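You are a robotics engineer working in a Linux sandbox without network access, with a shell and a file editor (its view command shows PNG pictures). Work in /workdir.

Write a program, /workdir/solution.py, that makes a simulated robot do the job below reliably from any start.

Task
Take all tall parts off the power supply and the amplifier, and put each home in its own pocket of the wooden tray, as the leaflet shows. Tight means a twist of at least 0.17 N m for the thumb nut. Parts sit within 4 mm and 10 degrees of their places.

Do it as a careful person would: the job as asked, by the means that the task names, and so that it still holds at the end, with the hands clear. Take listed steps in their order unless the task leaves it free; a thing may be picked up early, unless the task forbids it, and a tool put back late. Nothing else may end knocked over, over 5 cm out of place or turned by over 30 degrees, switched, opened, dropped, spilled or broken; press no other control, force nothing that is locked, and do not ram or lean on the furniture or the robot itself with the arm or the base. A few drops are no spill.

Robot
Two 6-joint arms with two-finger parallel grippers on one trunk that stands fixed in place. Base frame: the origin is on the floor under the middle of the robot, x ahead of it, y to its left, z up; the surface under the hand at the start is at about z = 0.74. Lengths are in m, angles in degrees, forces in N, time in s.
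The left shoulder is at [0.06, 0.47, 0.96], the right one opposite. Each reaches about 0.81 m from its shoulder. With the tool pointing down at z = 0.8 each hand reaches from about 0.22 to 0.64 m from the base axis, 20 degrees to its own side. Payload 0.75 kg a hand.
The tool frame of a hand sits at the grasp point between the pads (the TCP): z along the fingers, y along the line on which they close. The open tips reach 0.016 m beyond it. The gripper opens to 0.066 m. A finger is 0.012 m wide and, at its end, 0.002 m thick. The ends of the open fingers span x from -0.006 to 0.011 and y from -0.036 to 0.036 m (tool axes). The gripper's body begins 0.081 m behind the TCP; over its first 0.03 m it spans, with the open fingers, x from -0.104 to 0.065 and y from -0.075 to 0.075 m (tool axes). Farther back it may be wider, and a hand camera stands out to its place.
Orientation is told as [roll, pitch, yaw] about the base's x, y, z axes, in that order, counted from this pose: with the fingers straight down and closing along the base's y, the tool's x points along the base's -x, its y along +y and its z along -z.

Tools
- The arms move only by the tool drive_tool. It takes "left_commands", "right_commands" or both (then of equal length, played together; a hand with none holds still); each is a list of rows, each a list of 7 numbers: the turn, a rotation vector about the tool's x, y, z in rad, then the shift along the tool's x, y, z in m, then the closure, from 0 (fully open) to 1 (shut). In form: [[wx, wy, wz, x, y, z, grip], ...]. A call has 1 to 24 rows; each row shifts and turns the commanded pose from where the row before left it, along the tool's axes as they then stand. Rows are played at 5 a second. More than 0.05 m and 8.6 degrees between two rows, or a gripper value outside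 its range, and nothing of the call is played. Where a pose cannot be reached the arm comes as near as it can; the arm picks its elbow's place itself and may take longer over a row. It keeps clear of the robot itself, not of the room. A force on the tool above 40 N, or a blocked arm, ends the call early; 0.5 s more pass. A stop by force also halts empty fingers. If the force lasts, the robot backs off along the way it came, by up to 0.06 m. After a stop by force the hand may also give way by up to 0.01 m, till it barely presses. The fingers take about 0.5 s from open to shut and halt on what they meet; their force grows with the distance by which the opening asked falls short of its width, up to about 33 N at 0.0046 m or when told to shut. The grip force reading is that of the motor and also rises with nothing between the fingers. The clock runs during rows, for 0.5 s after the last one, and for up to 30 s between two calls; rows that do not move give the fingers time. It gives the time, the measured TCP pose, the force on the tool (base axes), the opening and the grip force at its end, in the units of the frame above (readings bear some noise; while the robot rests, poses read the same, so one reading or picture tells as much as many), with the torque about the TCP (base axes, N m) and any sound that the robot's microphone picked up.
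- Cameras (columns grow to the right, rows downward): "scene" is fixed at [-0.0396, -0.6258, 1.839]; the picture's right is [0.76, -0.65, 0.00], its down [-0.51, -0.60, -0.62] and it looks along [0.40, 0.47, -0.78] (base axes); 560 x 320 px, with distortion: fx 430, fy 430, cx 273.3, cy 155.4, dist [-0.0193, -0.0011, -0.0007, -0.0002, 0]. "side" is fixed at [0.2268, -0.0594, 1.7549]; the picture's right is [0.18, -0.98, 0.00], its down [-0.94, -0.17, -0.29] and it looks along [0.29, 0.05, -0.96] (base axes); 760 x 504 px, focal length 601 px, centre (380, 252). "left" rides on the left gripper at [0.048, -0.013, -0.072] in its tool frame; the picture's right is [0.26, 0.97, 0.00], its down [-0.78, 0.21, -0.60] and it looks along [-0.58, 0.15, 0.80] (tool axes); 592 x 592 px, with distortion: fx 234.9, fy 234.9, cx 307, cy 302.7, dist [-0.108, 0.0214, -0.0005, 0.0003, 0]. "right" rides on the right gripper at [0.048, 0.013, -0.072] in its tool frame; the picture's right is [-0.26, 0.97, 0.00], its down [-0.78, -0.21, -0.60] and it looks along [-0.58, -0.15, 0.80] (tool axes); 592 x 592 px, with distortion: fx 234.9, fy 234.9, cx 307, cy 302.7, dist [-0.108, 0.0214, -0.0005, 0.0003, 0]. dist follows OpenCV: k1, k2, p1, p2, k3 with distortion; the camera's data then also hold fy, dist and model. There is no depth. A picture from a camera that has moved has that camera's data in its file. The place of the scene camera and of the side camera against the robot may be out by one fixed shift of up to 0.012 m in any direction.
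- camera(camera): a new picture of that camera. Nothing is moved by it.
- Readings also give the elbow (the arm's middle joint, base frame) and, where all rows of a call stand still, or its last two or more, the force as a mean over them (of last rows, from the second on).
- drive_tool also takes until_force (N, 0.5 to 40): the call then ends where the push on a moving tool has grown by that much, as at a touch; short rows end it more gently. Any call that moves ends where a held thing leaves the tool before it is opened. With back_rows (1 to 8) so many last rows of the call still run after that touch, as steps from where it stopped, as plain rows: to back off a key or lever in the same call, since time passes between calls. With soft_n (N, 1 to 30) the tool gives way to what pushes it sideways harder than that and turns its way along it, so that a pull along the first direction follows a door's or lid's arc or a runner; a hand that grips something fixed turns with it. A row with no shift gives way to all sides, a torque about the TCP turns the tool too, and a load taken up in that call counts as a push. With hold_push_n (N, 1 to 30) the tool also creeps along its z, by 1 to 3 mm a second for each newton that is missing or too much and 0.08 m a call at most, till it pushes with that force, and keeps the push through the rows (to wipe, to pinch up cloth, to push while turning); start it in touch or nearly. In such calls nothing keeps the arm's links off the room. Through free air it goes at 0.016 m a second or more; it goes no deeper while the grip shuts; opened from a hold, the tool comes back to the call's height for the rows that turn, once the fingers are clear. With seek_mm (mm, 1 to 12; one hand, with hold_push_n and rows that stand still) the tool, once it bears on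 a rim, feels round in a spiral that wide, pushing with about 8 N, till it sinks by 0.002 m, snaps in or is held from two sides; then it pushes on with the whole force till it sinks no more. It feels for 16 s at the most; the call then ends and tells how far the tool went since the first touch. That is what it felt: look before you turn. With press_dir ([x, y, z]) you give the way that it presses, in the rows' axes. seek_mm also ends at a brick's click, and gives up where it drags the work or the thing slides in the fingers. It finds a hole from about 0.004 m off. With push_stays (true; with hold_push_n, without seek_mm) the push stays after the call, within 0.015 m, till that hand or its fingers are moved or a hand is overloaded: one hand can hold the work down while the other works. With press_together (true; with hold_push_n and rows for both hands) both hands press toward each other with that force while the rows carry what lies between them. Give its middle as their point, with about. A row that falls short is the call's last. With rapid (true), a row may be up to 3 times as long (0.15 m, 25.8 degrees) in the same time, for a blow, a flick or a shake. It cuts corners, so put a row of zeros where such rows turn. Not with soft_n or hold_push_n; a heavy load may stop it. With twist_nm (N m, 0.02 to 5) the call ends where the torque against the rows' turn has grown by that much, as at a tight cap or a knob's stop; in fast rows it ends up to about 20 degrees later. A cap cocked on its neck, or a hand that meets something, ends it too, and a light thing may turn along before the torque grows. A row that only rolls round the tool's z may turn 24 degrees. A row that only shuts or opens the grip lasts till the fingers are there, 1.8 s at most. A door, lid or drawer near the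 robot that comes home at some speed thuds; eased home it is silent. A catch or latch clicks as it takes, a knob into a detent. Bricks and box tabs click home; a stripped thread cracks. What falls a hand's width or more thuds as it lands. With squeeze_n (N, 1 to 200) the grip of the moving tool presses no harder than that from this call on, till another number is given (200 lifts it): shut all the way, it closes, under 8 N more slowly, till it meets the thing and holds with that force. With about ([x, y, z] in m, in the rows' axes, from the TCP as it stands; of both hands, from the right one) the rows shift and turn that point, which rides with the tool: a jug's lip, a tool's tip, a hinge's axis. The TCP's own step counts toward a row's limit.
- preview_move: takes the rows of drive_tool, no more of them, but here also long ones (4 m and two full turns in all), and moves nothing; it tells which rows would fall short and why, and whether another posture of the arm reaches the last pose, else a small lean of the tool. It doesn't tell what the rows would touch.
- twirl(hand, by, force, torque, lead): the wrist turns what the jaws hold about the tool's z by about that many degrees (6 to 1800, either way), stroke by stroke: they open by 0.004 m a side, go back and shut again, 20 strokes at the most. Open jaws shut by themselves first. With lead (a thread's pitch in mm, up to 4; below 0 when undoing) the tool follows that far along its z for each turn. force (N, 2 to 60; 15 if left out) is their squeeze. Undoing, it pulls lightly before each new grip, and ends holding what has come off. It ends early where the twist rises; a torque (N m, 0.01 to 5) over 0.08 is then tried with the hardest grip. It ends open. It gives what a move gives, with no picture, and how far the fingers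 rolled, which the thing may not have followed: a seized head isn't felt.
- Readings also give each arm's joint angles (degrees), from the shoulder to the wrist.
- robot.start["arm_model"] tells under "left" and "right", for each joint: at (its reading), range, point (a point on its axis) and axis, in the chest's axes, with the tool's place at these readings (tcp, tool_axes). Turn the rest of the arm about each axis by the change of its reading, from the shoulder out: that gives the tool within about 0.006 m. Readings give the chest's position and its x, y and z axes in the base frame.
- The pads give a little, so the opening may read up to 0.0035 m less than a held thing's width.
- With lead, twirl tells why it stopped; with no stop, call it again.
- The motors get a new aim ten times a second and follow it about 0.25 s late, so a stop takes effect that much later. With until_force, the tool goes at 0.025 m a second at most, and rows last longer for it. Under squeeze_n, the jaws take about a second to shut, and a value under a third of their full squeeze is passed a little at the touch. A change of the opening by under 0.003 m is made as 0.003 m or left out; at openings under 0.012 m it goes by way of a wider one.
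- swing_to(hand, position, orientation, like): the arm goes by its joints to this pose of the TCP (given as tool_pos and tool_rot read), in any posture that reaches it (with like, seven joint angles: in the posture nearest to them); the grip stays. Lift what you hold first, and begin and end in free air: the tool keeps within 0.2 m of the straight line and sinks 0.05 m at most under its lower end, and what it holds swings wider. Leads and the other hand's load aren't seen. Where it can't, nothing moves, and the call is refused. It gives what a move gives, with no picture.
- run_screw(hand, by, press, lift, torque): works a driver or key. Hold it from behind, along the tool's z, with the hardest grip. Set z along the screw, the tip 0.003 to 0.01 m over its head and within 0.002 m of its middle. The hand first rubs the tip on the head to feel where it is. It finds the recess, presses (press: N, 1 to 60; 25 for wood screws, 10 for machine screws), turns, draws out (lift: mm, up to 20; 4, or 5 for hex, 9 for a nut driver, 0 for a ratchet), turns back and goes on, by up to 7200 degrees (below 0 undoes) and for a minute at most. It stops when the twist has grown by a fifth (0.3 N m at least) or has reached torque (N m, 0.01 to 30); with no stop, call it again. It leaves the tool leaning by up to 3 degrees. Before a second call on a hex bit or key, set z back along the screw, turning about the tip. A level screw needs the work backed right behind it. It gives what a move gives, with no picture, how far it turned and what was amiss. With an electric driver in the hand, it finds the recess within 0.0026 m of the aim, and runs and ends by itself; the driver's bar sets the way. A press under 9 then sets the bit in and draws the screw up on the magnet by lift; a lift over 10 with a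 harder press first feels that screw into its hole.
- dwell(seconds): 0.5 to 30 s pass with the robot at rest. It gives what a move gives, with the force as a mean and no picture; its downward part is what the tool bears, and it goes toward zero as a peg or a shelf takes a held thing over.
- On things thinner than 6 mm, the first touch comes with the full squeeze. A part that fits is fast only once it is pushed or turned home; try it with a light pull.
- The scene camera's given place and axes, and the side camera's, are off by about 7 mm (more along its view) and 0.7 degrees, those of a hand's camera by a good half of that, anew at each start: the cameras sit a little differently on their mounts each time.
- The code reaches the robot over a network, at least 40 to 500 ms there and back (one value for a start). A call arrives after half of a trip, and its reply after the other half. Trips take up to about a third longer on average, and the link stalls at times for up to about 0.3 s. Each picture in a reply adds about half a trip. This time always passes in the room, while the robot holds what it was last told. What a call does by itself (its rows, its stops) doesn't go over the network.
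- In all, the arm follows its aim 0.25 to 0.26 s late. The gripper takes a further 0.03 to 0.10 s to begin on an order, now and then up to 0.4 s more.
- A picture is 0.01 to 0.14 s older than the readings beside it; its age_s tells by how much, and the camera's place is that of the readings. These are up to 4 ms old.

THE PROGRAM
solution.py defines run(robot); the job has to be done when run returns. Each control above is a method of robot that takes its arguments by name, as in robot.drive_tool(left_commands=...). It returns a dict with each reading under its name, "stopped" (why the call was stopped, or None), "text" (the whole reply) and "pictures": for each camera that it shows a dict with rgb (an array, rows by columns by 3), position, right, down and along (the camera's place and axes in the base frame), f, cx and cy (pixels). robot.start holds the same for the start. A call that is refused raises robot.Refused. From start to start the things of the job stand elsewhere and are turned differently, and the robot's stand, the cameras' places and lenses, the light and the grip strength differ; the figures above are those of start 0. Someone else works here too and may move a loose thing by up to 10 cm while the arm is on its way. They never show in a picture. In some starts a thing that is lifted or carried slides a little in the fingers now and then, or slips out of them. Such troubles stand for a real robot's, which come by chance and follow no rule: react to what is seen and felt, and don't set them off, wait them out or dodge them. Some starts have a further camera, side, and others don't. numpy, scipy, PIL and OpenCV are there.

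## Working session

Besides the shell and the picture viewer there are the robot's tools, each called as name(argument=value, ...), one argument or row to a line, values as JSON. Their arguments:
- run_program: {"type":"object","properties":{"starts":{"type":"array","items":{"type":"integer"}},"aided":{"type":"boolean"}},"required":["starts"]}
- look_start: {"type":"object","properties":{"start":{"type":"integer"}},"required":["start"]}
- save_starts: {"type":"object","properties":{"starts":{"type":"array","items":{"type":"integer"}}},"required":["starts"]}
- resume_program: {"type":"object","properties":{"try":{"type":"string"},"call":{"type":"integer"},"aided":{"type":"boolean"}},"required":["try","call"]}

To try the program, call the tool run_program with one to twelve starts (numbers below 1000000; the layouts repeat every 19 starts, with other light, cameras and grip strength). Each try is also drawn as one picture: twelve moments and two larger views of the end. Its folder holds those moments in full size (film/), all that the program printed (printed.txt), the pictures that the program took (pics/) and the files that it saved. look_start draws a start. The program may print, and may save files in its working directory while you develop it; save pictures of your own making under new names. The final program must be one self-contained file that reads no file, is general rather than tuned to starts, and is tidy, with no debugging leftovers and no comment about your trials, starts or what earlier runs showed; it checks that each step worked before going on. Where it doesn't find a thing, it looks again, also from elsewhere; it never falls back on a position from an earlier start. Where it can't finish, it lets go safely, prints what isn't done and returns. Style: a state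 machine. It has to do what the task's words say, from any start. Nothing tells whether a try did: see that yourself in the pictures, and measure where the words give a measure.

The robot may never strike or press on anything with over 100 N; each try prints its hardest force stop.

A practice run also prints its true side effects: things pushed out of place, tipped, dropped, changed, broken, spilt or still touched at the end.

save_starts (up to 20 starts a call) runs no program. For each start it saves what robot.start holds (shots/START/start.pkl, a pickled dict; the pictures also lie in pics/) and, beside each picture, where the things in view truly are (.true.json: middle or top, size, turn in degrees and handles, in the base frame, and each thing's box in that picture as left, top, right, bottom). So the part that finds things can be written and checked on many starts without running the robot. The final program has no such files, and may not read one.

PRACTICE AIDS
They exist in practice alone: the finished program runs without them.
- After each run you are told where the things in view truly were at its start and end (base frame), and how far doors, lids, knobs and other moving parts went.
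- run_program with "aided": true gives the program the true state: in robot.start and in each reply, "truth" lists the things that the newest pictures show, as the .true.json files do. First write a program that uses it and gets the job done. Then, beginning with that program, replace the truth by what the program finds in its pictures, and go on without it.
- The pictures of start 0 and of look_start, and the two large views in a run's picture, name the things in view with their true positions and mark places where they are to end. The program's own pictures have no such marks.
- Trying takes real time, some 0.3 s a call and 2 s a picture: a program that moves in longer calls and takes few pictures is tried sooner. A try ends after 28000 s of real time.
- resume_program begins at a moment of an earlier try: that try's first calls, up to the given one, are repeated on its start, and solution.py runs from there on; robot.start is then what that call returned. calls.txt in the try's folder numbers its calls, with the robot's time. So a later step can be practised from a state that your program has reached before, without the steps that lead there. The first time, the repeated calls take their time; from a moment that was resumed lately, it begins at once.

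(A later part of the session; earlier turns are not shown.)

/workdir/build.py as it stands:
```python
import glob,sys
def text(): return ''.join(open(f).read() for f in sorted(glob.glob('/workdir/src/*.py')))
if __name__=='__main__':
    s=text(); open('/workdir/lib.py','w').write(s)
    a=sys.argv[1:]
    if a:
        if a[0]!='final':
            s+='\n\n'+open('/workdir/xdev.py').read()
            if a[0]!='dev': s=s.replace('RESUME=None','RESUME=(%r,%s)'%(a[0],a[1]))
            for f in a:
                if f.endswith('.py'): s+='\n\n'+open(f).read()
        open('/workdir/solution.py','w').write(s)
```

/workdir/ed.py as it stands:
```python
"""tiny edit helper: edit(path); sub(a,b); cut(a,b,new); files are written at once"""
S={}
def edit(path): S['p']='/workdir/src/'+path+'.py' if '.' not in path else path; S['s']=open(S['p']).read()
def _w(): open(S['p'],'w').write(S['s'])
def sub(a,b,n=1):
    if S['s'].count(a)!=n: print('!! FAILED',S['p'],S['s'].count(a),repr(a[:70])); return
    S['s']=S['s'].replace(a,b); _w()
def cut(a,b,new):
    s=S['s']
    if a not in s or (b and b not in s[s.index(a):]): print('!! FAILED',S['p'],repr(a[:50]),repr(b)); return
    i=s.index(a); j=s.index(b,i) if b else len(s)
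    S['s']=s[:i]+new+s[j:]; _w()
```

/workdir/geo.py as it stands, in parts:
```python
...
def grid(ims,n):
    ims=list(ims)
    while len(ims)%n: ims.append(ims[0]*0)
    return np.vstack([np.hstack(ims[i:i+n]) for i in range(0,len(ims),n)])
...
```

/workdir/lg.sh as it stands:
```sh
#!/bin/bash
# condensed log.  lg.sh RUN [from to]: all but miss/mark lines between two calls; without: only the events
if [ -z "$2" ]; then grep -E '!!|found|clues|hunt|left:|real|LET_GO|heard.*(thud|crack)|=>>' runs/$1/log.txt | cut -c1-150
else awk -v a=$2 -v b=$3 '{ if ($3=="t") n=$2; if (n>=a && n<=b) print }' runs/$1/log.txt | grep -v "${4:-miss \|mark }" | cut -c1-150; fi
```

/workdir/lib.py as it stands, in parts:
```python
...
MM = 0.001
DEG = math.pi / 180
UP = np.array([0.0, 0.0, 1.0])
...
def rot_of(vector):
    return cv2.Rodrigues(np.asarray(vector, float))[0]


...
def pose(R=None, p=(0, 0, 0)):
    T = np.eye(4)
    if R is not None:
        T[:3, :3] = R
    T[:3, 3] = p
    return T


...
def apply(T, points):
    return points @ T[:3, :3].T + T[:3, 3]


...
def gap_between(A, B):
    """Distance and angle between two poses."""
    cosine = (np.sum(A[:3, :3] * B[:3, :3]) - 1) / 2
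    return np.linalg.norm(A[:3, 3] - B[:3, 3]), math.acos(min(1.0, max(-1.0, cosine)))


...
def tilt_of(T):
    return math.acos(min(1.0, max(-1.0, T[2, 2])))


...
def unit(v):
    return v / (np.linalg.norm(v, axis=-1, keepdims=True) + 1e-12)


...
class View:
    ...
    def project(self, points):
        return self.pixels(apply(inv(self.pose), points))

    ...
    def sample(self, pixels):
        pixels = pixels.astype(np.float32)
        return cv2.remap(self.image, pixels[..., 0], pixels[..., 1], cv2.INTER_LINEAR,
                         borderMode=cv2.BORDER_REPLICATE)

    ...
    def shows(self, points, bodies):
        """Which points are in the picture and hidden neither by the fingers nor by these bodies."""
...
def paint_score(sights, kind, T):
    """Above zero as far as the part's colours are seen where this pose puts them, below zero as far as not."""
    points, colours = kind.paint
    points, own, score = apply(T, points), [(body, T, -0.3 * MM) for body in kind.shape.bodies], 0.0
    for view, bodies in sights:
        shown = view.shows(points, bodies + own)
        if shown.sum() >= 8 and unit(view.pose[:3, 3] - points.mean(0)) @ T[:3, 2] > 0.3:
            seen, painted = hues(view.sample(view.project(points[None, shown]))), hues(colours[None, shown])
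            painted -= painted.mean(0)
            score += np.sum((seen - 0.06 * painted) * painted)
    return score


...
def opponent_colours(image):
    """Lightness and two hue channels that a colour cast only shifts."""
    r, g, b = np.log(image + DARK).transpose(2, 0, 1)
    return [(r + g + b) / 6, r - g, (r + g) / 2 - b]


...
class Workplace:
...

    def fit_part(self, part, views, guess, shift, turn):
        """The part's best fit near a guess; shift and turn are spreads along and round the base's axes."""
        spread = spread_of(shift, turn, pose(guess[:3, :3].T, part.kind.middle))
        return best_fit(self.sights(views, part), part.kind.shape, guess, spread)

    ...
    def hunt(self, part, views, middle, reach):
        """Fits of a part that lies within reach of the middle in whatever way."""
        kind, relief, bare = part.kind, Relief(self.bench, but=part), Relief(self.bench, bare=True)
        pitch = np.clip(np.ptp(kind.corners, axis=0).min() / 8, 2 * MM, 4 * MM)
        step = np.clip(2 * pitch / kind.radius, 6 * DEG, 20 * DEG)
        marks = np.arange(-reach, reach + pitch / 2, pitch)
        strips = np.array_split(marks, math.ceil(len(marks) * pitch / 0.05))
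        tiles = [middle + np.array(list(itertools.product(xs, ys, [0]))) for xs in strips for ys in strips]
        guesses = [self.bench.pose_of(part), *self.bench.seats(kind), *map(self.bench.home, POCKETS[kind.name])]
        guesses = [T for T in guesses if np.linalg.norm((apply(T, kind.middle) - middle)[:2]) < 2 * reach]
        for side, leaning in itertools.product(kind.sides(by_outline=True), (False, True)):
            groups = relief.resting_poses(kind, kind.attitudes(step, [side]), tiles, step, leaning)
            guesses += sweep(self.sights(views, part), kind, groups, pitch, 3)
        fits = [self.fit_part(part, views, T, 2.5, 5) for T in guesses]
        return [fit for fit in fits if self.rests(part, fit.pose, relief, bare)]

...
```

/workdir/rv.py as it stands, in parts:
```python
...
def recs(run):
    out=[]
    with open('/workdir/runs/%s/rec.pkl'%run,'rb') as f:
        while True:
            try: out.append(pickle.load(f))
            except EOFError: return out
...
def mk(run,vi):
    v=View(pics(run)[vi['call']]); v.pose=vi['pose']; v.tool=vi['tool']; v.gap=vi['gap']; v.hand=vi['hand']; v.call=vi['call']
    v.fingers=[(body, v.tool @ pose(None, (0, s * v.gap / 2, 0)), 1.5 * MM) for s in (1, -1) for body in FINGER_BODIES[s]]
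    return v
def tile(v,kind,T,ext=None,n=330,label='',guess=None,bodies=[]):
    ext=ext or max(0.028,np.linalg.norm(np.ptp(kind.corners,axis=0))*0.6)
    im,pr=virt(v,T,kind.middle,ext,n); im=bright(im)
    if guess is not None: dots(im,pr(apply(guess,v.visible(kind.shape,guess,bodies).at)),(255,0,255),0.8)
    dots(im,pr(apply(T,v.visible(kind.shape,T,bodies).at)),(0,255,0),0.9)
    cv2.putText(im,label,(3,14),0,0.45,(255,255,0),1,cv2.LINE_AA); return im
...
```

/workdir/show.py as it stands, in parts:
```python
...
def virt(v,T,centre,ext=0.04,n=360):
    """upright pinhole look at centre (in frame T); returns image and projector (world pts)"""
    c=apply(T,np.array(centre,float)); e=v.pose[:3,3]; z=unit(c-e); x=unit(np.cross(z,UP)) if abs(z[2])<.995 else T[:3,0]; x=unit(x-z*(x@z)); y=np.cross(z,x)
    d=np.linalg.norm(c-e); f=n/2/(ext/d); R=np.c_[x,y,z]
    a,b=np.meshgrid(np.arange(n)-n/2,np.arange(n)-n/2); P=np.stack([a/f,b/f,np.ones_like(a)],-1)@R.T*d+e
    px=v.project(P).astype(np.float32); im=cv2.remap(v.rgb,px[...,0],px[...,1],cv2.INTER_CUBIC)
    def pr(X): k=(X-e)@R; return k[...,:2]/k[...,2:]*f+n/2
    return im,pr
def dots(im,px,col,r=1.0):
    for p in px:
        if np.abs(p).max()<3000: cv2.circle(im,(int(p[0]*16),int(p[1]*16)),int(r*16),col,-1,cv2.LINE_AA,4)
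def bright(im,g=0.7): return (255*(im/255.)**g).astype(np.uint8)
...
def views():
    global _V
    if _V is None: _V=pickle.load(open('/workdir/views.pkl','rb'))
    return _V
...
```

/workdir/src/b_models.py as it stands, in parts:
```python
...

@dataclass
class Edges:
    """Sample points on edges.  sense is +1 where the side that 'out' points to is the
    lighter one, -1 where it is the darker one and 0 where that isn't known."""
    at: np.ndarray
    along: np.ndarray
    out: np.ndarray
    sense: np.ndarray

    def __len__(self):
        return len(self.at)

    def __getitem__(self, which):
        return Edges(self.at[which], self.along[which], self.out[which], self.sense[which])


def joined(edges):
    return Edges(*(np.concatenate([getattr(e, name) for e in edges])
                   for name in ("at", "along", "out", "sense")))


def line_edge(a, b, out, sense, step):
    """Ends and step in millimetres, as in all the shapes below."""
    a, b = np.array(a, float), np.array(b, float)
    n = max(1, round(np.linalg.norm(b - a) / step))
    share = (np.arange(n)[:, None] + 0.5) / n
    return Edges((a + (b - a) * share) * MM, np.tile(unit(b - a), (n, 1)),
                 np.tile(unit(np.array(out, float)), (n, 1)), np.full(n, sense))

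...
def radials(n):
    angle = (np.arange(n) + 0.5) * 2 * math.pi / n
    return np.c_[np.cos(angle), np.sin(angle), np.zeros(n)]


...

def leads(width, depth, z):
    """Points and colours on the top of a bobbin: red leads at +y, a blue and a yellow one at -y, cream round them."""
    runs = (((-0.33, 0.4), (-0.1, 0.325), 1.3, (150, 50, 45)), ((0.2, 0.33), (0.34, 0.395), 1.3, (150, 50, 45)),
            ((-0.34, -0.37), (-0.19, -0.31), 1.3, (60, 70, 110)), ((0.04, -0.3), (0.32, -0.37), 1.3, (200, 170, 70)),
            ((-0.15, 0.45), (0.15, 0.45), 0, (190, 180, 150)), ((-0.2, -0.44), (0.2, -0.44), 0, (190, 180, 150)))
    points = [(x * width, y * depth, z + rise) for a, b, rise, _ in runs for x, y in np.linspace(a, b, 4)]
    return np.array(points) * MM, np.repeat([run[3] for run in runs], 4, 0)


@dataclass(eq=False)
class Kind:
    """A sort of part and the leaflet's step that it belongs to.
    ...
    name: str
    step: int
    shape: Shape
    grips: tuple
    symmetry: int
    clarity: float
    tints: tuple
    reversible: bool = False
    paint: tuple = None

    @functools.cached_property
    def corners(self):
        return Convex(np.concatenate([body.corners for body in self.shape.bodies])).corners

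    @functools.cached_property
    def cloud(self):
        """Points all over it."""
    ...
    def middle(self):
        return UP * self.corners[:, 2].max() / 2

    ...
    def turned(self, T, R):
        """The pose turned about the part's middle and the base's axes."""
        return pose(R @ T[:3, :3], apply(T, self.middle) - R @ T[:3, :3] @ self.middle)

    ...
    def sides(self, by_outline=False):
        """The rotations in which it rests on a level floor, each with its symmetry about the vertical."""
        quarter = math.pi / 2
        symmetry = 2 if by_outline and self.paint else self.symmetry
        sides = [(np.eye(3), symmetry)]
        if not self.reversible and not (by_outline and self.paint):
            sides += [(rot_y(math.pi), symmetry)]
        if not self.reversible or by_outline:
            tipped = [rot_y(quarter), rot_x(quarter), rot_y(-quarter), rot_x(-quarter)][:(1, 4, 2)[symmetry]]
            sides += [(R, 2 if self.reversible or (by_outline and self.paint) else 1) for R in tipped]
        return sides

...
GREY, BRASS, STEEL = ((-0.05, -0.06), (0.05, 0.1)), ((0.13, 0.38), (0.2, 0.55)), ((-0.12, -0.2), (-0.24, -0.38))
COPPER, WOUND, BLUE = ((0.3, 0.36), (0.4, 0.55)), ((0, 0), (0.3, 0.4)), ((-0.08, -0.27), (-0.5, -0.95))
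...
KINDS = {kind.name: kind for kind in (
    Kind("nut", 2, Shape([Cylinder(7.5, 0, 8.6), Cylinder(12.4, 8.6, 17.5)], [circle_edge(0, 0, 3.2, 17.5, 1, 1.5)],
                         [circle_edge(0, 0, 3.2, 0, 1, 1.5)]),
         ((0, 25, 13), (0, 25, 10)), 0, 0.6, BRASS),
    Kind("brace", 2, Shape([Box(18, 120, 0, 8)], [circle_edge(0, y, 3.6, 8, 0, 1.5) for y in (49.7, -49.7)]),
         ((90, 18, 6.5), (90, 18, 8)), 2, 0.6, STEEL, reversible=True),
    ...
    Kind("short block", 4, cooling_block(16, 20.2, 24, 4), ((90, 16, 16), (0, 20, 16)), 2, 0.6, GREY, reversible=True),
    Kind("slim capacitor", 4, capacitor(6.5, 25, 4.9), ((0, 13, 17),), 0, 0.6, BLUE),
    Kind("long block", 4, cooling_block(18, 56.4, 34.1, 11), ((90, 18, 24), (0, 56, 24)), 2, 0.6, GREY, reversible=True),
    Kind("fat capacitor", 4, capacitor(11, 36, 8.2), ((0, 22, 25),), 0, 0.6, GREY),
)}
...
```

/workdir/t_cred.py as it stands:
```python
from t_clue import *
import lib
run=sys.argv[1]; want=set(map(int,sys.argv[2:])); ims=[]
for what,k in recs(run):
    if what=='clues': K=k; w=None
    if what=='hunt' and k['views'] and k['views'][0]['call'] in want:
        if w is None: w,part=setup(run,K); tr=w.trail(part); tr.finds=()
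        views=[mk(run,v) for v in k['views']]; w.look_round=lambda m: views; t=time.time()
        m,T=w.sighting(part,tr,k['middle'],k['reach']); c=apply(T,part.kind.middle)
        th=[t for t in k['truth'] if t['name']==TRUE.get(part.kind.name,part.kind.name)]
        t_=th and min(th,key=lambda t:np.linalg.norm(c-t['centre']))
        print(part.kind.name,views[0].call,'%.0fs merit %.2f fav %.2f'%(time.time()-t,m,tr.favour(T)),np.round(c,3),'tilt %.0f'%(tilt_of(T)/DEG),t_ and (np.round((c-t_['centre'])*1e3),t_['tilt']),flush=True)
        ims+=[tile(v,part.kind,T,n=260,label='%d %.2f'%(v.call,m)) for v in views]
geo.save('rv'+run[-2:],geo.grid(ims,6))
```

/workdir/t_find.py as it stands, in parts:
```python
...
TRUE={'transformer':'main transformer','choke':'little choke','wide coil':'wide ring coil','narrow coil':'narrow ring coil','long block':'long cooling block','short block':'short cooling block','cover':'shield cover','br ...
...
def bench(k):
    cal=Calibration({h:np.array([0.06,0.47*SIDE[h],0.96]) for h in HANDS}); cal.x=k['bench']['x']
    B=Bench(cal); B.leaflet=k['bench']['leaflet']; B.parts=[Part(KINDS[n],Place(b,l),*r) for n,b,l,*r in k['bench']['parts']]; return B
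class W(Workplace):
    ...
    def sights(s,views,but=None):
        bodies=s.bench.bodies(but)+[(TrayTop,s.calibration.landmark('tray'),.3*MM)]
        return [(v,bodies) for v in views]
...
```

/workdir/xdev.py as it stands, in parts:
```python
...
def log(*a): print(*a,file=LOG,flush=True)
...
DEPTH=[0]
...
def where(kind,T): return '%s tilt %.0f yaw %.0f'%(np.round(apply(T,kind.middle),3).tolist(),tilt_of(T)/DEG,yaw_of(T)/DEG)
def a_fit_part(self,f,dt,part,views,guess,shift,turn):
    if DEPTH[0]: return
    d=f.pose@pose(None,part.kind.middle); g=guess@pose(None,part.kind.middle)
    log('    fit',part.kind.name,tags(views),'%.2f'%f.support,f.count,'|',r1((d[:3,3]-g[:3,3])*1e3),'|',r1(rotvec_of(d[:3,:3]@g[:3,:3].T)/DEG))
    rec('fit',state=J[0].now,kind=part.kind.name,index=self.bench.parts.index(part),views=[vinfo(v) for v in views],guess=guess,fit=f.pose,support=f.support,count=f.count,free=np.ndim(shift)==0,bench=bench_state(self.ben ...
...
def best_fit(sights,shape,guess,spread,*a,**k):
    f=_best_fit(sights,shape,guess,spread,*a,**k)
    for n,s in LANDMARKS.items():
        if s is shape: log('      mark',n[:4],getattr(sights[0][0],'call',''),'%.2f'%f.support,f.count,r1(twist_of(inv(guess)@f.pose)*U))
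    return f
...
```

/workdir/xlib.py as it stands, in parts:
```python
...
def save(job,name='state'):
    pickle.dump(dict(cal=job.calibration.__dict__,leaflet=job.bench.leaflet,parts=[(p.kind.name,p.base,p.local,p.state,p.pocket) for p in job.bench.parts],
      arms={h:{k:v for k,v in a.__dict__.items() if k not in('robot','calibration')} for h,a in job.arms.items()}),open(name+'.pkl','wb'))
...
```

View /workdir/v/rv81.png

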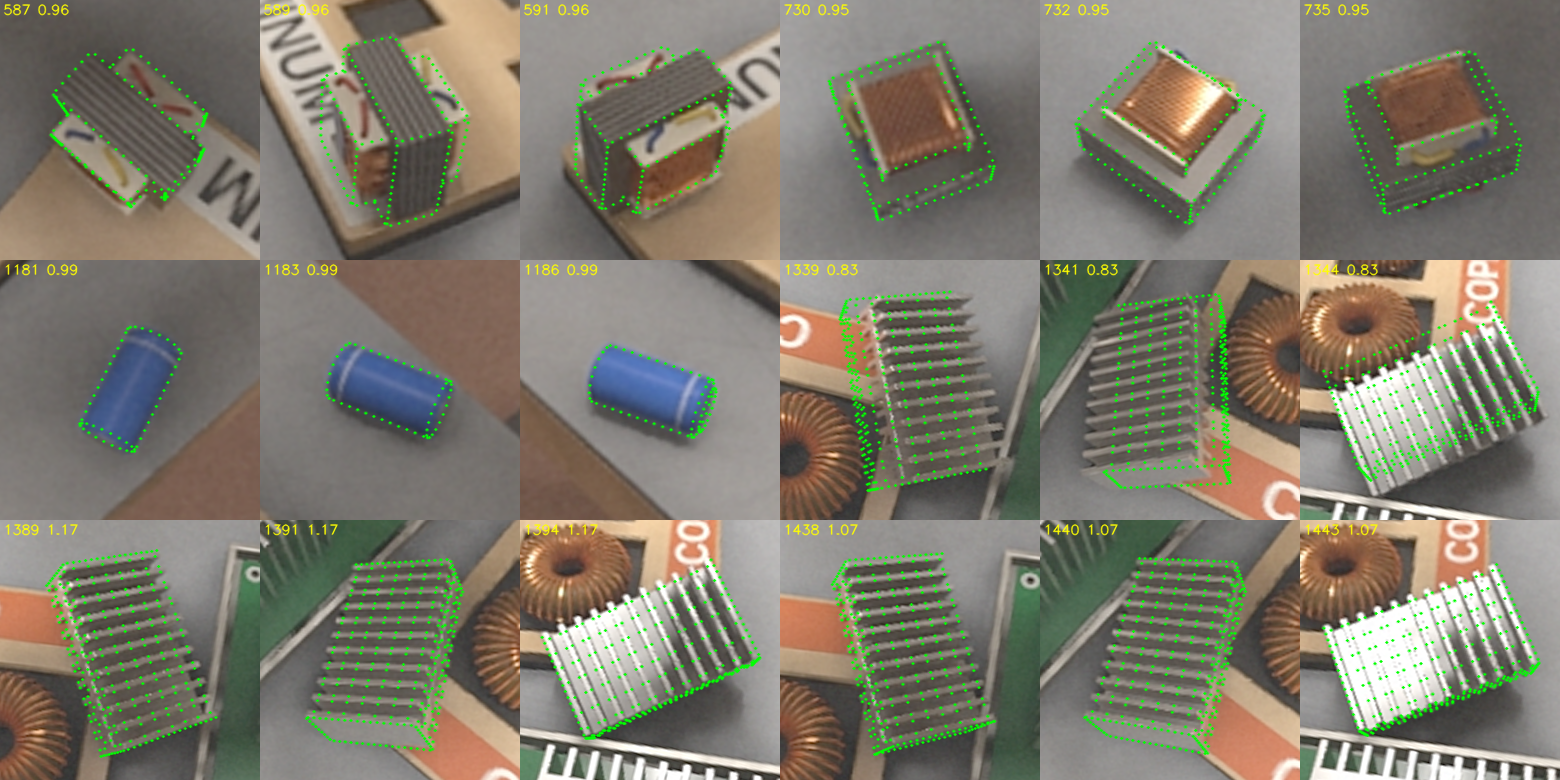

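```bash
cd /workdir; cat > e.py <<'E'
from ed import *
edit('g_work')
sub('''    def fit_part(self, part, views, guess, shift, turn):''','''    def fit_part(self, part, views, guess, shift, turn, tries=4):''')
sub('''        return best_fit(self.sights(views, part), part.kind.shape, guess, spread)''','''        return best_fit(self.sights(views, part), part.kind.shape, guess, spread, tries)''')
sub('''        return [fit for fit in fits if self.rests''','''        for _ in range(2):
            fits.append(self.fit_part(part, views, max(fits, key=lambda fit: fit.support * fit.count ** 0.3).pose,
                                      3.5, 7, tries=14))
        return [fit for fit in fits if self.rests''')
edit('xdev.py')
sub("guess,shift,turn):\n    if DEPTH","guess,shift,turn,**k):\n    if DEPTH")
E
python3 e.py; python3 build.py; cat > t_refit.py <<'E'
from t_find import *
import collections
S=collections.defaultdict(list)
for run in sys.argv[1:]:
    for what,k in recs(run):
        if what=='fit' and 'block' in k['kind'] and not k.get('free') and k['support']>.35:
            w=W(k); part=w.bench.parts[k['index']]
            f=w.fit_part(part,[mk(run,v) for v in k['views']],k['guess'],(1.3,1.3,.4),(.5,.5,2.5))
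            S[k['kind'],k['state']].append((k['support'],f.support,k['count'],f.count,gap_between(f.pose,k['fit'])[0]*1e3))
for k in sorted(S): a=np.array(S[k]); print(k,len(a),np.round(np.median(a,0),2),np.round(a.min(0)[:2],2),np.round(a.max(0)[4],1))
E
python3 t_cred.py 019_start81 587 1339 & python3 t_refit.py 016_start40 016_start42 016_start43 016_start46 015_start21 015_start28; wait
```

```text
('long block', 'inspect') 20 [6.300e-01 6.500e-01 4.705e+02 5.465e+02 5.000e-02] [0.5 0.5] 0.5
('long block', 'reach') 19 [7.00e-01 7.10e-01 1.78e+02 1.78e+02 1.20e-01] [0.37 0.41] 5.2
('long block', 'release') 15 [  0.76   0.75 178.   178.     0.  ] [0.65 0.65] 0.2
('short block', 'inspect') 10 [  0.57   0.59 244.   263.     0.  ] [0.53 0.53] 0.1
('short block', 'reach') 9 [7.0e-01 7.0e-01 9.6e+01 9.6e+01 5.0e-02] [0.58 0.59] 0.1
('short block', 'release') 7 [ 0.69  0.69 96.   96.    0.  ] [0.67 0.67] 0.0
choke 587 16s merit 1.14 fav 0.25 [0.533 0.191 0.765] tilt 0 (array([1., 1., 0.]), 0)
long block 1339 28s merit 1.17 fav 0.25 [ 0.559 -0.236  0.762] tilt 67 (array([4., 1., 1.]), 113)
```

```bash
cd /workdir; for r in 016_start40 016_start42 016_start43 016_start46 019_start81 019_start86; do echo $r $(grep -c set_down runs/$r/log.txt) $(grep '!! missed' runs/$r/log.txt | sed 's/ *!! missed //' | tr '\n' ','); done; ./lg.sh 019_start86 1125 1200 zzz | cut -c1-130
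```

```text
016_start40 21 brace 379,
016_start42 23 slim capacitor 876,
016_start43 32 fat capacitor 837,fat capacitor 885,
016_start46 22
019_start81 27
019_start86 30 choke 720,slim capacitor 1172,slim capacitor 1182,slim capacitor 1190,fat capacitor 1596,
  reach 1127 t 2611
      mark ampl 1130 0.74 147 0.8 -1.6 -0.4 -0.2 -0.1 -0.1
    fit slim capacitor [1130] 0.49 74 | -1.8 -0.8 -0.0 | -0.0 -0.0 -0.3
  grip 1130 t 2619
      miss -4.5 1.2 -1.0 c 1132
      miss -3.6 0.6 -3.4 c 1133
      miss -0.4 2.0 1.2 c 1135
      miss 0.6 3.1 1.1 c 1136
      miss 0.3 2.6 1.3 c 1137
      miss 0.3 2.6 1.3 c 1137
      miss 0.3 2.6 1.3 c 1137
      miss 0.3 2.6 1.3 c 1137
      miss 0.3 2.6 1.3 c 1137
  pull 1138 t 2631
  carry 1140 t 2635
      mark tray 1143 0.67 71 0.5 -0.1 -0.1 0.0 -0.0 0.1
    held 1143 0.51 46 | 0.7 -0.1 0.1 | 0.1 -2.1 -0.1  TRUE d [6, -2, 1] tilt 179 yaw 130.0
  set_down 1143 t 2643
      miss -3.6 -0.1 -1.3 c 1144
      miss -2.8 -0.3 -1.3 c 1145
      miss -1.9 0.1 -1.5 c 1146
      miss -0.8 1.2 1.5 c 1147
  release 1147 t 2650
      mark tray 1152 0.70 161 -0.5 -0.5 -0.1 0.0 -0.0 -0.2
    fit slim capacitor [1152] 0.56 74 | 0.8 0.2 0.1 | -0.0 0.0 -0.0
    fit slim capacitor [1152] 0.59 74 | -0.1 -0.2 1.1 | 0.4 -0.9 -0.0
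CHOOSE 1152 t 2655
  => 0s slim capacitor loose left lean 10 cost 0.2  home
  reach 1155 t 2661
      mark tray 1157 0.85 125 0.3 0.0 -0.2 0.0 -0.0 0.1
    fit slim capacitor [1157] 0.48 74 | -1.0 -1.0 -0.0 | 0.0 -0.0 0.0
  grip 1157 t 2666
      miss -0.2 1.7 -0.4 c 1159
      miss 3.4 -2.6 2.1 c 1160
      miss 0.1 -0.5 -0.2 c 1161
      miss 0.1 -0.5 -0.2 c 1161
      miss 0.1 -0.5 -0.2 c 1161
      miss 0.1 -0.5 -0.2 c 1161
      miss 0.1 -0.5 -0.2 c 1161
      miss 0.1 -0.5 -0.2 c 1161
  pull 1162 t 2674
  carry 1164 t 2677
      mark tray 1166 0.76 162 0.2 -0.3 -0.4 0.0 -0.0 0.1
    held 1166 0.36 46 | 0.4 0.2 -2.9 | -0.1 -2.5 0.0  TRUE d [6, -3, 1] tilt 179 yaw 146.0
    held 1166 0.34 57 | -3.1 2.0 -8.7 | -5.6 11.0 2.8  TRUE d [8, -1, 8] tilt 179 yaw 146.0
  set_down 1166 t 2680
      miss -0.4 1.5 1.9 c 1167
      miss -0.4 1.4 -0.8 c 1168
      miss -0.3 1.4 -1.1 c 1169
      miss 3.9 -0.5 7.5 c 1171
  !! missed slim capacitor 1172
  carry 1172 t 2690
      mark tray 1174 0.74 153 -0.0 -1.4 -0.4 -0.0 -0.0 -0.2
    held 1174 0.49 47 | 0.1 0.2 -1.0 | -0.2 -1.5 0.1  TRUE d [6, -2, 2] tilt 177 yaw 146.0
  =>> 0s slim capacitor held left lean 6 cost 0.1  home
  carry 1174 t 2692
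      mark tray 1176 0.76 155 -0.0 -0.4 -0.2 -0.0 0.0 0.0
    held 1176 0.51 46 | 0.5 -0.1 -0.9 | -0.1 -1.9 0.0  TRUE d [6, -3, 3] tilt 176 yaw 145.0
  set_down 1176 t 2693
      miss -0.8 0.8 0.4 c 1177
      miss -0.8 0.7 -0.9 c 1178
      miss -0.8 1.0 -3.9 c 1179
      miss -0.7 0.9 4.0 c 1181
  !! missed slim capacitor 1182
  carry 1182 t 2704
      mark tray 1184 0.77 150 0.0 -0.4 -0.2 -0.0 0.0 -0.1
    held 1184 0.49 46 | 0.1 -0.1 -0.2 | -0.2 -0.2 0.0  TRUE d [6, -3, 3] tilt 174 yaw 145.0
  set_down 1184 t 2705
      miss 4.3 -2.6 1.1 c 1185
      miss 3.9 -2.3 1.1 c 1186
      miss 4.3 -2.4 1.2 c 1187
      miss 6.2 -2.1 4.7 c 1189
  !! missed slim capacitor 1190
  carry 1190 t 2716
      mark tray 1192 0.32 148 -0.2 0.1 0.1 -0.0 0.0 -0.3
      mark tray 1194 0.64 508 -0.6 -2.6 -0.5 -0.2 0.1 -1.3
  !! refound tray 1194 [ 0.5144 -0.0131] 74.7
      mark tray 1196 0.75 148 -0.4 -1.4 -0.2 -0.1 0.0 -0.0
    held 1196 0.33 48 | 0.7 -0.0 -0.8 | 0.0 -3.7 -0.0  TRUE d [4, -2, 2] tilt 161 yaw 139.0
    held 1196 0.35 57 | 3.5 -0.5 0.6 | 1.4 -3.2 -0.7  TRUE d [2, -1, 0] tilt 161 yaw 139.0
  set_down 1196 t 2724
      miss -2.5 1.5 -0.2 c 1197
      miss -4.1 3.2 -4.9 c 1198
      miss -3.7 2.8 -5.0 c 1199
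      miss -0.4 0.8 1.7 c 1201
```

```bash
cd /workdir; grep -h "capacitor" runs/019_start8[16]/log.txt | grep "hunt" | grep "tilt 9[0-9]\|tilt 8[0-9]" | grep "M \(1\|0\.[89]\)" | cut -c1-150; cat > t_v.py <<'E'
from rv import *
ims=[]
for a in sys.argv[1:]:
    run,cs=a.split(':'); R=recs(run)
    for c in map(int,cs.split(',')):
        for w,k in R:
            if w in('hunt','fit') and k['fit'] is not None and k['views'] and k['views'][0]['call']==c:
                kind=KINDS[k['kind']]
                for vi in k['views']:
                    im,pr=virt(mk(run,vi),k['fit'],kind.middle,kind.radius*1.3,200); im=bright(im); dots(im,pr(apply(k['fit'],kind.middle[None]*2)),(0,255,0),1.5)
                    cv2.putText(im,str(vi['call']),(3,14),0,0.45,(255,255,0),1,cv2.LINE_AA); ims.append(im)
                break
geo.save('rv',geo.grid(ims,9))
E
python3 t_v.py 018_start71:1246,1650 019_start81:1110,1181,1865,1899 019_start86:945,976,1547,1152,1157,1130
```

```text
    hunt slim capacitor [1219, 1222, 1224] 6s M 0.92 (0.51 183, fav 0.25) [0.363, 0.025, 0.747] tilt 90 yaw -65 TRUE d [2, 0, 0] tilt 90 yaw 22.0
    hunt slim capacitor [1286, 1288, 1291] 16s M 0.97 (0.62 150, fav 0.15) [0.363, 0.025, 0.747] tilt 94 yaw -67 TRUE d [2, 0, 0] tilt 90 yaw 22.0
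    hunt fat capacitor [1865, 1867, 1869] 10s M 1.24 (0.59 257, fav 0.25) [0.518, -0.066, 0.764] tilt 92 yaw -49 TRUE d [2, 1, 1] tilt 90 yaw -42.0
    hunt fat capacitor [1899, 1901, 1904] 6s M 1.21 (0.59 292, fav 0.25) [0.517, -0.476, 0.75] tilt 89 yaw -60 TRUE d [4, 1, -1] tilt 90 yaw -150.0
    hunt slim capacitor [945, 947, 949] 5s M 1.01 (0.57 162, fav 0.25) [0.602, -0.179, 0.747] tilt 90 yaw -1 TRUE d [6, -3, 0] tilt 90 yaw -82.0
    hunt slim capacitor [976, 978, 981] 6s M 0.83 (0.42 203, fav 0.25) [0.554, -0.526, 0.748] tilt 88 yaw 87 TRUE d [4, -3, 1] tilt 90 yaw -180.0
    hunt slim capacitor [1096, 1098, 1101] 8s M 0.81 (0.63 142, fav -0.15) [0.523, -0.285, 0.754] tilt 90 yaw 168 TRUE d [5, -3, 1] tilt 90 yaw -101.0
    hunt fat capacitor [1547, 1549, 1551] 8s M 1.19 (0.61 360, fav 0.25) [0.623, -0.108, 0.751] tilt 89 yaw -140 TRUE d [6, -2, 0] tilt 90 yaw 127.0
```

View /workdir/v/rv.png

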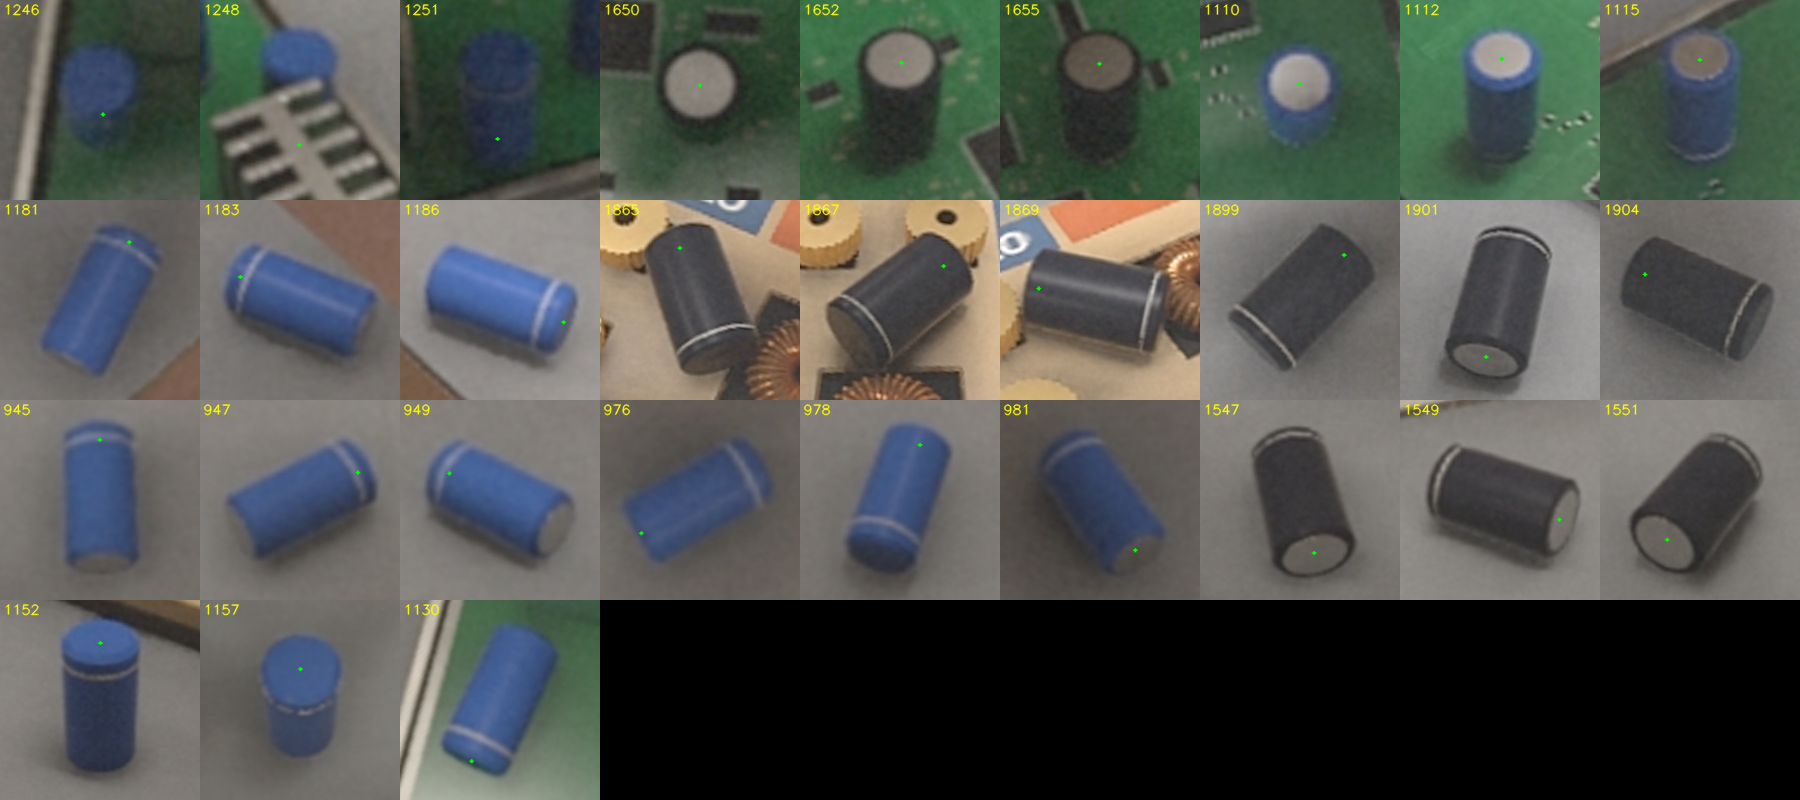

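```bash
cd /workdir; cat > e.py <<'E'
from ed import *
edit('b_models')
cut('''def leads(width, depth, z):''','''@dataclass(eq=False)
class Kind''','''@dataclass
class Paint:
    """Points on one surface of a part, the ways they face and their colours."""
    points: np.ndarray
    normals: np.ndarray
    colours: np.ndarray


def leads(width, depth, z):
    """The top of a bobbin: red leads at +y, a blue and a yellow one at -y, cream round them."""
    runs = (((-0.33, 0.4), (-0.1, 0.325), 1.3, (150, 50, 45)), ((0.2, 0.33), (0.34, 0.395), 1.3, (150, 50, 45)),
            ((-0.34, -0.37), (-0.19, -0.31), 1.3, (60, 70, 110)), ((0.04, -0.3), (0.32, -0.37), 1.3, (200, 170, 70)),
            ((-0.15, 0.45), (0.15, 0.45), 0, (190, 180, 150)), ((-0.2, -0.44), (0.2, -0.44), 0, (190, 180, 150)))
    points = [(x * width, y * depth, z + rise) for a, b, rise, _ in runs for x, y in np.linspace(a, b, 4)]
    return (Paint(np.array(points) * MM, np.tile(UP, (len(points), 1)), np.repeat([run[3] for run in runs], 4, 0)),)


def sleeve(radius, height, colour):
    """A capacitor's sleeve leaves its metal top bare and has a light band near the foot."""
    ring, metal = radials(16), (150, 150, 150)
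    top = np.concatenate([ring * radius * share + UP * height for share in (0.45, 0.87)])
    band = np.concatenate([ring * radius + UP * z for z in (BAND - 0.3, BAND + 0.3, BAND - 1.6, BAND + 2)])
    return (Paint(top * MM, np.tile(UP, (32, 1)), np.repeat([metal, colour], 16, 0)),
            Paint(band * MM, np.tile(ring, (4, 1)), np.repeat([metal, colour], 32, 0)))


BAND = 3.2
''')
sub('''        symmetry = 2 if by_outline and self.paint else self.symmetry
        sides = [(np.eye(3), symmetry)]
        if not self.reversible and not (by_outline and self.paint):''','''        wound = by_outline and self.symmetry == 1
        symmetry = 2 if wound else self.symmetry
        sides = [(np.eye(3), symmetry)]
        if not self.reversible and not wound:''')
sub('''2 if self.reversible or (by_outline and self.paint) else 1''','''2 if self.reversible or wound else 1''')
sub('''0.6, BLUE),''','''0.6, BLUE,
         paint=sleeve(6.5, 24.6, (55, 90, 165))),''')
sub('''((0, 22, 25),), 0, 0.6, GREY),''','''((0, 22, 25),), 0, 0.6, GREY,
         paint=sleeve(11, 35.6, (45, 45, 48))),''')
sub("    paint: tuple = None","    paint: tuple = ()")
edit('c_vision')
cut('''    points, colours = kind.paint''','''    return score''','''    own, score = [(body, T, -0.3 * MM) for body in kind.shape.bodies], 0.0
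    for paint, (view, bodies) in itertools.product(kind.paint, sights):
        points = apply(T, paint.points)
        facing = (unit(view.pose[:3, 3] - points) * (paint.normals @ T[:3, :3].T)).sum(1) > 0.3
        shown = facing & view.shows(points, bodies + own)
        if shown.sum() >= 8:
            seen, painted = (np.concatenate(opponent_colours(image)) for image in
                             (view.sample(view.project(points[None, shown])), paint.colours[None, shown]))
            painted -= painted.mean(1, keepdims=True)
            score += np.sum((seen - 0.06 * painted) * painted)
''')
E
python3 e.py; python3 build.py; cat > t_paint.py <<'E'
from t_find import *
import collections
S=collections.defaultdict(list); prof=collections.defaultdict(list)
for run in sys.argv[1:]:
  for what,k in recs(run):
    if what in('hunt','fit') and KINDS[k['kind']].paint and k['fit'] is not None and k['support']>.4 and not k.get('free'):
        w=W(k); part=w.bench.parts[k['index']]; kind=part.kind; views=[mk(run,v) for v in k['views']]; T=k['fit']; s=w.sights(views,part)
        Ts=[T]+[kind.turned(T, rot_of(axis * math.pi)) for axis in T[:3, :3].T]; m=apply(T,kind.middle); sc=[paint_score(s,kind,X) for X in Ts]
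        if not kind.symmetry: sc=sc[:2]
        th=[t for t in k['truth'] if t['name']==TRUE.get(kind.name,kind.name)]; t=th and min(th,key=lambda t:np.linalg.norm(m-t['centre']))
        if t and np.linalg.norm(m-t['centre'])>.012: continue
        if tilt_of(T)>20*DEG or np.argmax(sc)!=0 or (t and t['tilt']>20): print(run,what,views[0].call,kind.name,'t%d'%(tilt_of(T)/DEG),np.round(sc,1),t and (t['tilt'],t['yaw']))
        else: S[kind.name,len(views)].append((sc[0],sc[0]-max(sc[1:])))
        if not kind.symmetry and what=='hunt' and abs(tilt_of(T)/DEG-90)<10:
            X=Ts[np.argmax(sc)]; r=kind.corners[:,0].max(); zs=np.arange(0,8,.4)
            prof[kind.name].append([np.mean([np.log(v.sample(v.project((apply(X,UP*z*MM)+UP*r)[None,None])).mean()) for v in views]) for z in zs])
for k in sorted(S): a=np.array(S[k]); print(k,len(a),np.round(np.percentile(a[:,0],[0,10,50]),1),np.round(np.percentile(a[:,1],[0,10,50]),1))
for k in prof: print(k,[round(np.arange(0,8,.4)[4+np.argmax(p[4:])],1) for p in prof[k]])
E
python3 t_paint.py 018_start71 019_start81 019_start86 016_start40 016_start42 016_start43 016_start46 | sed 's/np.float64//g'
```

```text
018_start71 hunt 896 choke t13 [-2.9  0.   0.   7.2] (14, -93.0)
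018_start71 hunt 945 choke t0 [-3.   0.   0.   6.1] (0, -93.0)
018_start71 fit 1038 transformer t179 [ 0.   3.  -0.7  0. ] (0, -85.0)
018_start71 fit 1056 transformer t90 [ 0.   0.7 -1.5  0. ] (90, 0.0)
018_start71 fit 1061 transformer t90 [0. 0. 0. 0.] (90, 0.0)
018_start71 fit 1081 transformer t0 [-0.4  0.   0.  -0.1] (180, -95.0)
018_start71 hunt 1086 transformer t0 [-1.7  0.   0.  -1.8] (180, -95.0)
018_start71 fit 1095 transformer t179 [ 0.  -0.5 -0.6  0. ] (180, -95.0)
018_start71 hunt 1120 transformer t89 [ 0.9 -0.6 -0.5 -0.8] (90, 90.0)
018_start71 hunt 1147 transformer t89 [ 0.9 -0.6 -0.5 -0.6] (90, 90.0)
018_start71 hunt 1246 slim capacitor t177 [ 0.1 -5.2] (180, -113.0)
018_start71 fit 1256 slim capacitor t179 [ 1.5 -2. ] (180, -113.0)
018_start71 fit 1273 slim capacitor t89 [ 1.6 -0.2] (90, 150.0)
018_start71 fit 1279 slim capacitor t90 [ 2.  -0.4] (90, 150.0)
019_start81 fit 647 choke t90 [ 0.  -0.4  0.4  0. ] (0, 120.0)
019_start81 fit 670 choke t0 [-0.3  0.   0.  -0.8] (90, 60.0)
019_start81 hunt 703 choke t179 [ 0.  -1.6 -1.8  0. ] (180, 2.0)
019_start81 fit 713 choke t179 [ 0.  -0.8 -0.5  0. ] (180, 2.0)
019_start81 hunt 730 choke t91 [ 2.  -0.1 -0.2 -0.3] (90, 1.0)
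019_start81 hunt 737 choke t90 [ 1.  -0.1 -0.2 -0.1] (90, 1.0)
019_start81 hunt 765 choke t89 [ 1.1 -0.4 -0.3  0. ] (90, 1.0)
019_start81 fit 775 choke t89 [ 1.3  0.   0.  -0.6] (90, 1.0)
019_start81 hunt 814 choke t90 [ 0.  -0.8 -0.5  0. ] (90, 6.0)
019_start81 hunt 821 choke t90 [ 0.  -0.6 -0.5  0. ] (90, 6.0)
019_start81 fit 860 choke t89 [0. 0. 0. 0.] (90, 6.0)
019_start81 hunt 1181 slim capacitor t89 [-1.2  4.2] (90, 22.0)
019_start81 hunt 1219 slim capacitor t90 [ 3.1 -1. ] (90, 22.0)
019_start81 fit 1230 slim capacitor t89 [ 2.3 -0.3] (90, 22.0)
019_start81 hunt 1236 slim capacitor t91 [ 3.5 -1.1] (90, 22.0)
019_start81 hunt 1272 slim capacitor t88 [ 6.4 -0.9] (90, 22.0)
019_start81 hunt 1278 slim capacitor t89 [ 6.2 -1.1] (90, 22.0)
019_start81 hunt 1286 slim capacitor t93 [ 3.5 -3.3] (90, 22.0)
019_start81 fit 1297 slim capacitor t89 [ 2.4 -0.3] (90, 22.0)
019_start81 hunt 1865 fat capacitor t91 [ 2.5 -1. ] (90, -42.0)
019_start81 fit 1874 fat capacitor t90 [ 0.2 -0.1] (90, -42.0)
019_start81 fit 1894 fat capacitor t90 [ 1.1 -0.2] (90, -150.0)
019_start81 hunt 1899 fat capacitor t89 [ 2.1 -0.4] (90, -150.0)
019_start81 fit 1909 fat capacitor t90 [ 0.6 -0.1] (90, -150.0)
019_start86 hunt 813 transformer t21 [ 6.9  0.   0.  -3.8] (22, -176.0)
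019_start86 fit 823 transformer t21 [ 0.9  0.   0.  -1.4] (22, -176.0)
019_start86 hunt 945 slim capacitor t89 [-1.   3.1] (90, -82.0)
019_start86 fit 954 slim capacitor t90 [-0.3  1.1] (90, -82.0)
019_start86 fit 971 slim capacitor t90 [-0.3  1.1] (90, -180.0)
019_start86 hunt 976 slim capacitor t88 [ 3.1 -2.3] (90, -180.0)
019_start86 fit 1013 slim capacitor t89 [ 2.8 -0.2] (90, -180.0)
019_start86 hunt 1089 slim capacitor t89 [ 3.4 -0.9] (90, -101.0)
019_start86 hunt 1096 slim capacitor t89 [-1.   4.6] (90, -101.0)
019_start86 hunt 1119 slim capacitor t89 [-1.5 -1.1] (90, -101.0)
019_start86 fit 1130 slim capacitor t90 [-0.4  2.2] (90, -101.0)
019_start86 fit 1152 slim capacitor t0 [-1.4  0.9] (180, 130.0)
019_start86 fit 1157 slim capacitor t0 [-1.3  0.3] (180, 130.0)
019_start86 fit 1206 slim capacitor t0 [-1.8 -0.1] (180, 139.0)
019_start86 hunt 1547 fat capacitor t89 [ 4.4 -0.3] (90, 127.0)
019_start86 fit 1556 fat capacitor t89 [ 1.9 -0.1] (90, 127.0)
019_start86 fit 1636 slim capacitor t0 [-7.3  0.2] (180, 139.0)
019_start86 fit 1794 slim capacitor t0 [-7.2  0. ] (180, 139.0)
019_start86 fit 2026 slim capacitor t0 [-7.  -0.3] (180, 139.0)
('choke', 1) 43 [0.4 2.8 3.9] [0.4 2.8 3.9]
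('choke', 3) 22 [5.5 5.9 8.3] [5.5 5.9 8.3]
('fat capacitor', 1) 40 [1.2 1.3 1.6] [1.2 1.4 1.7]
('fat capacitor', 3) 23 [4.6 5.  5.5] [4.8 5.2 5.7]
('slim capacitor', 1) 38 [2.4 3.3 4. ] [2.5 3.4 4. ]
('slim capacitor', 3) 16 [4.1 6.5 7.9] [4.4 6.8 8.1]
('transformer', 1) 19 [1.6 2.  3.4] [1.6 2.  3.4]
('transformer', 3) 11 [3.4 6.8 7.6] [3.4 6.8 7.6]
slim capacitor [(3.2), (3.6), (3.6), (3.6), (3.2), (3.2), (2.8), (3.6), (3.6), (3.2), (6.8)]
fat capacitor [(3.6), (4.0), (2.8)]
```

```bash
cd /workdir; python3 build.py dev; rm -rf src_019; cp -r src src_020; df -h . | tail -1
```

```text
/dev/vda        252G  9.6G   72G  12% /
```

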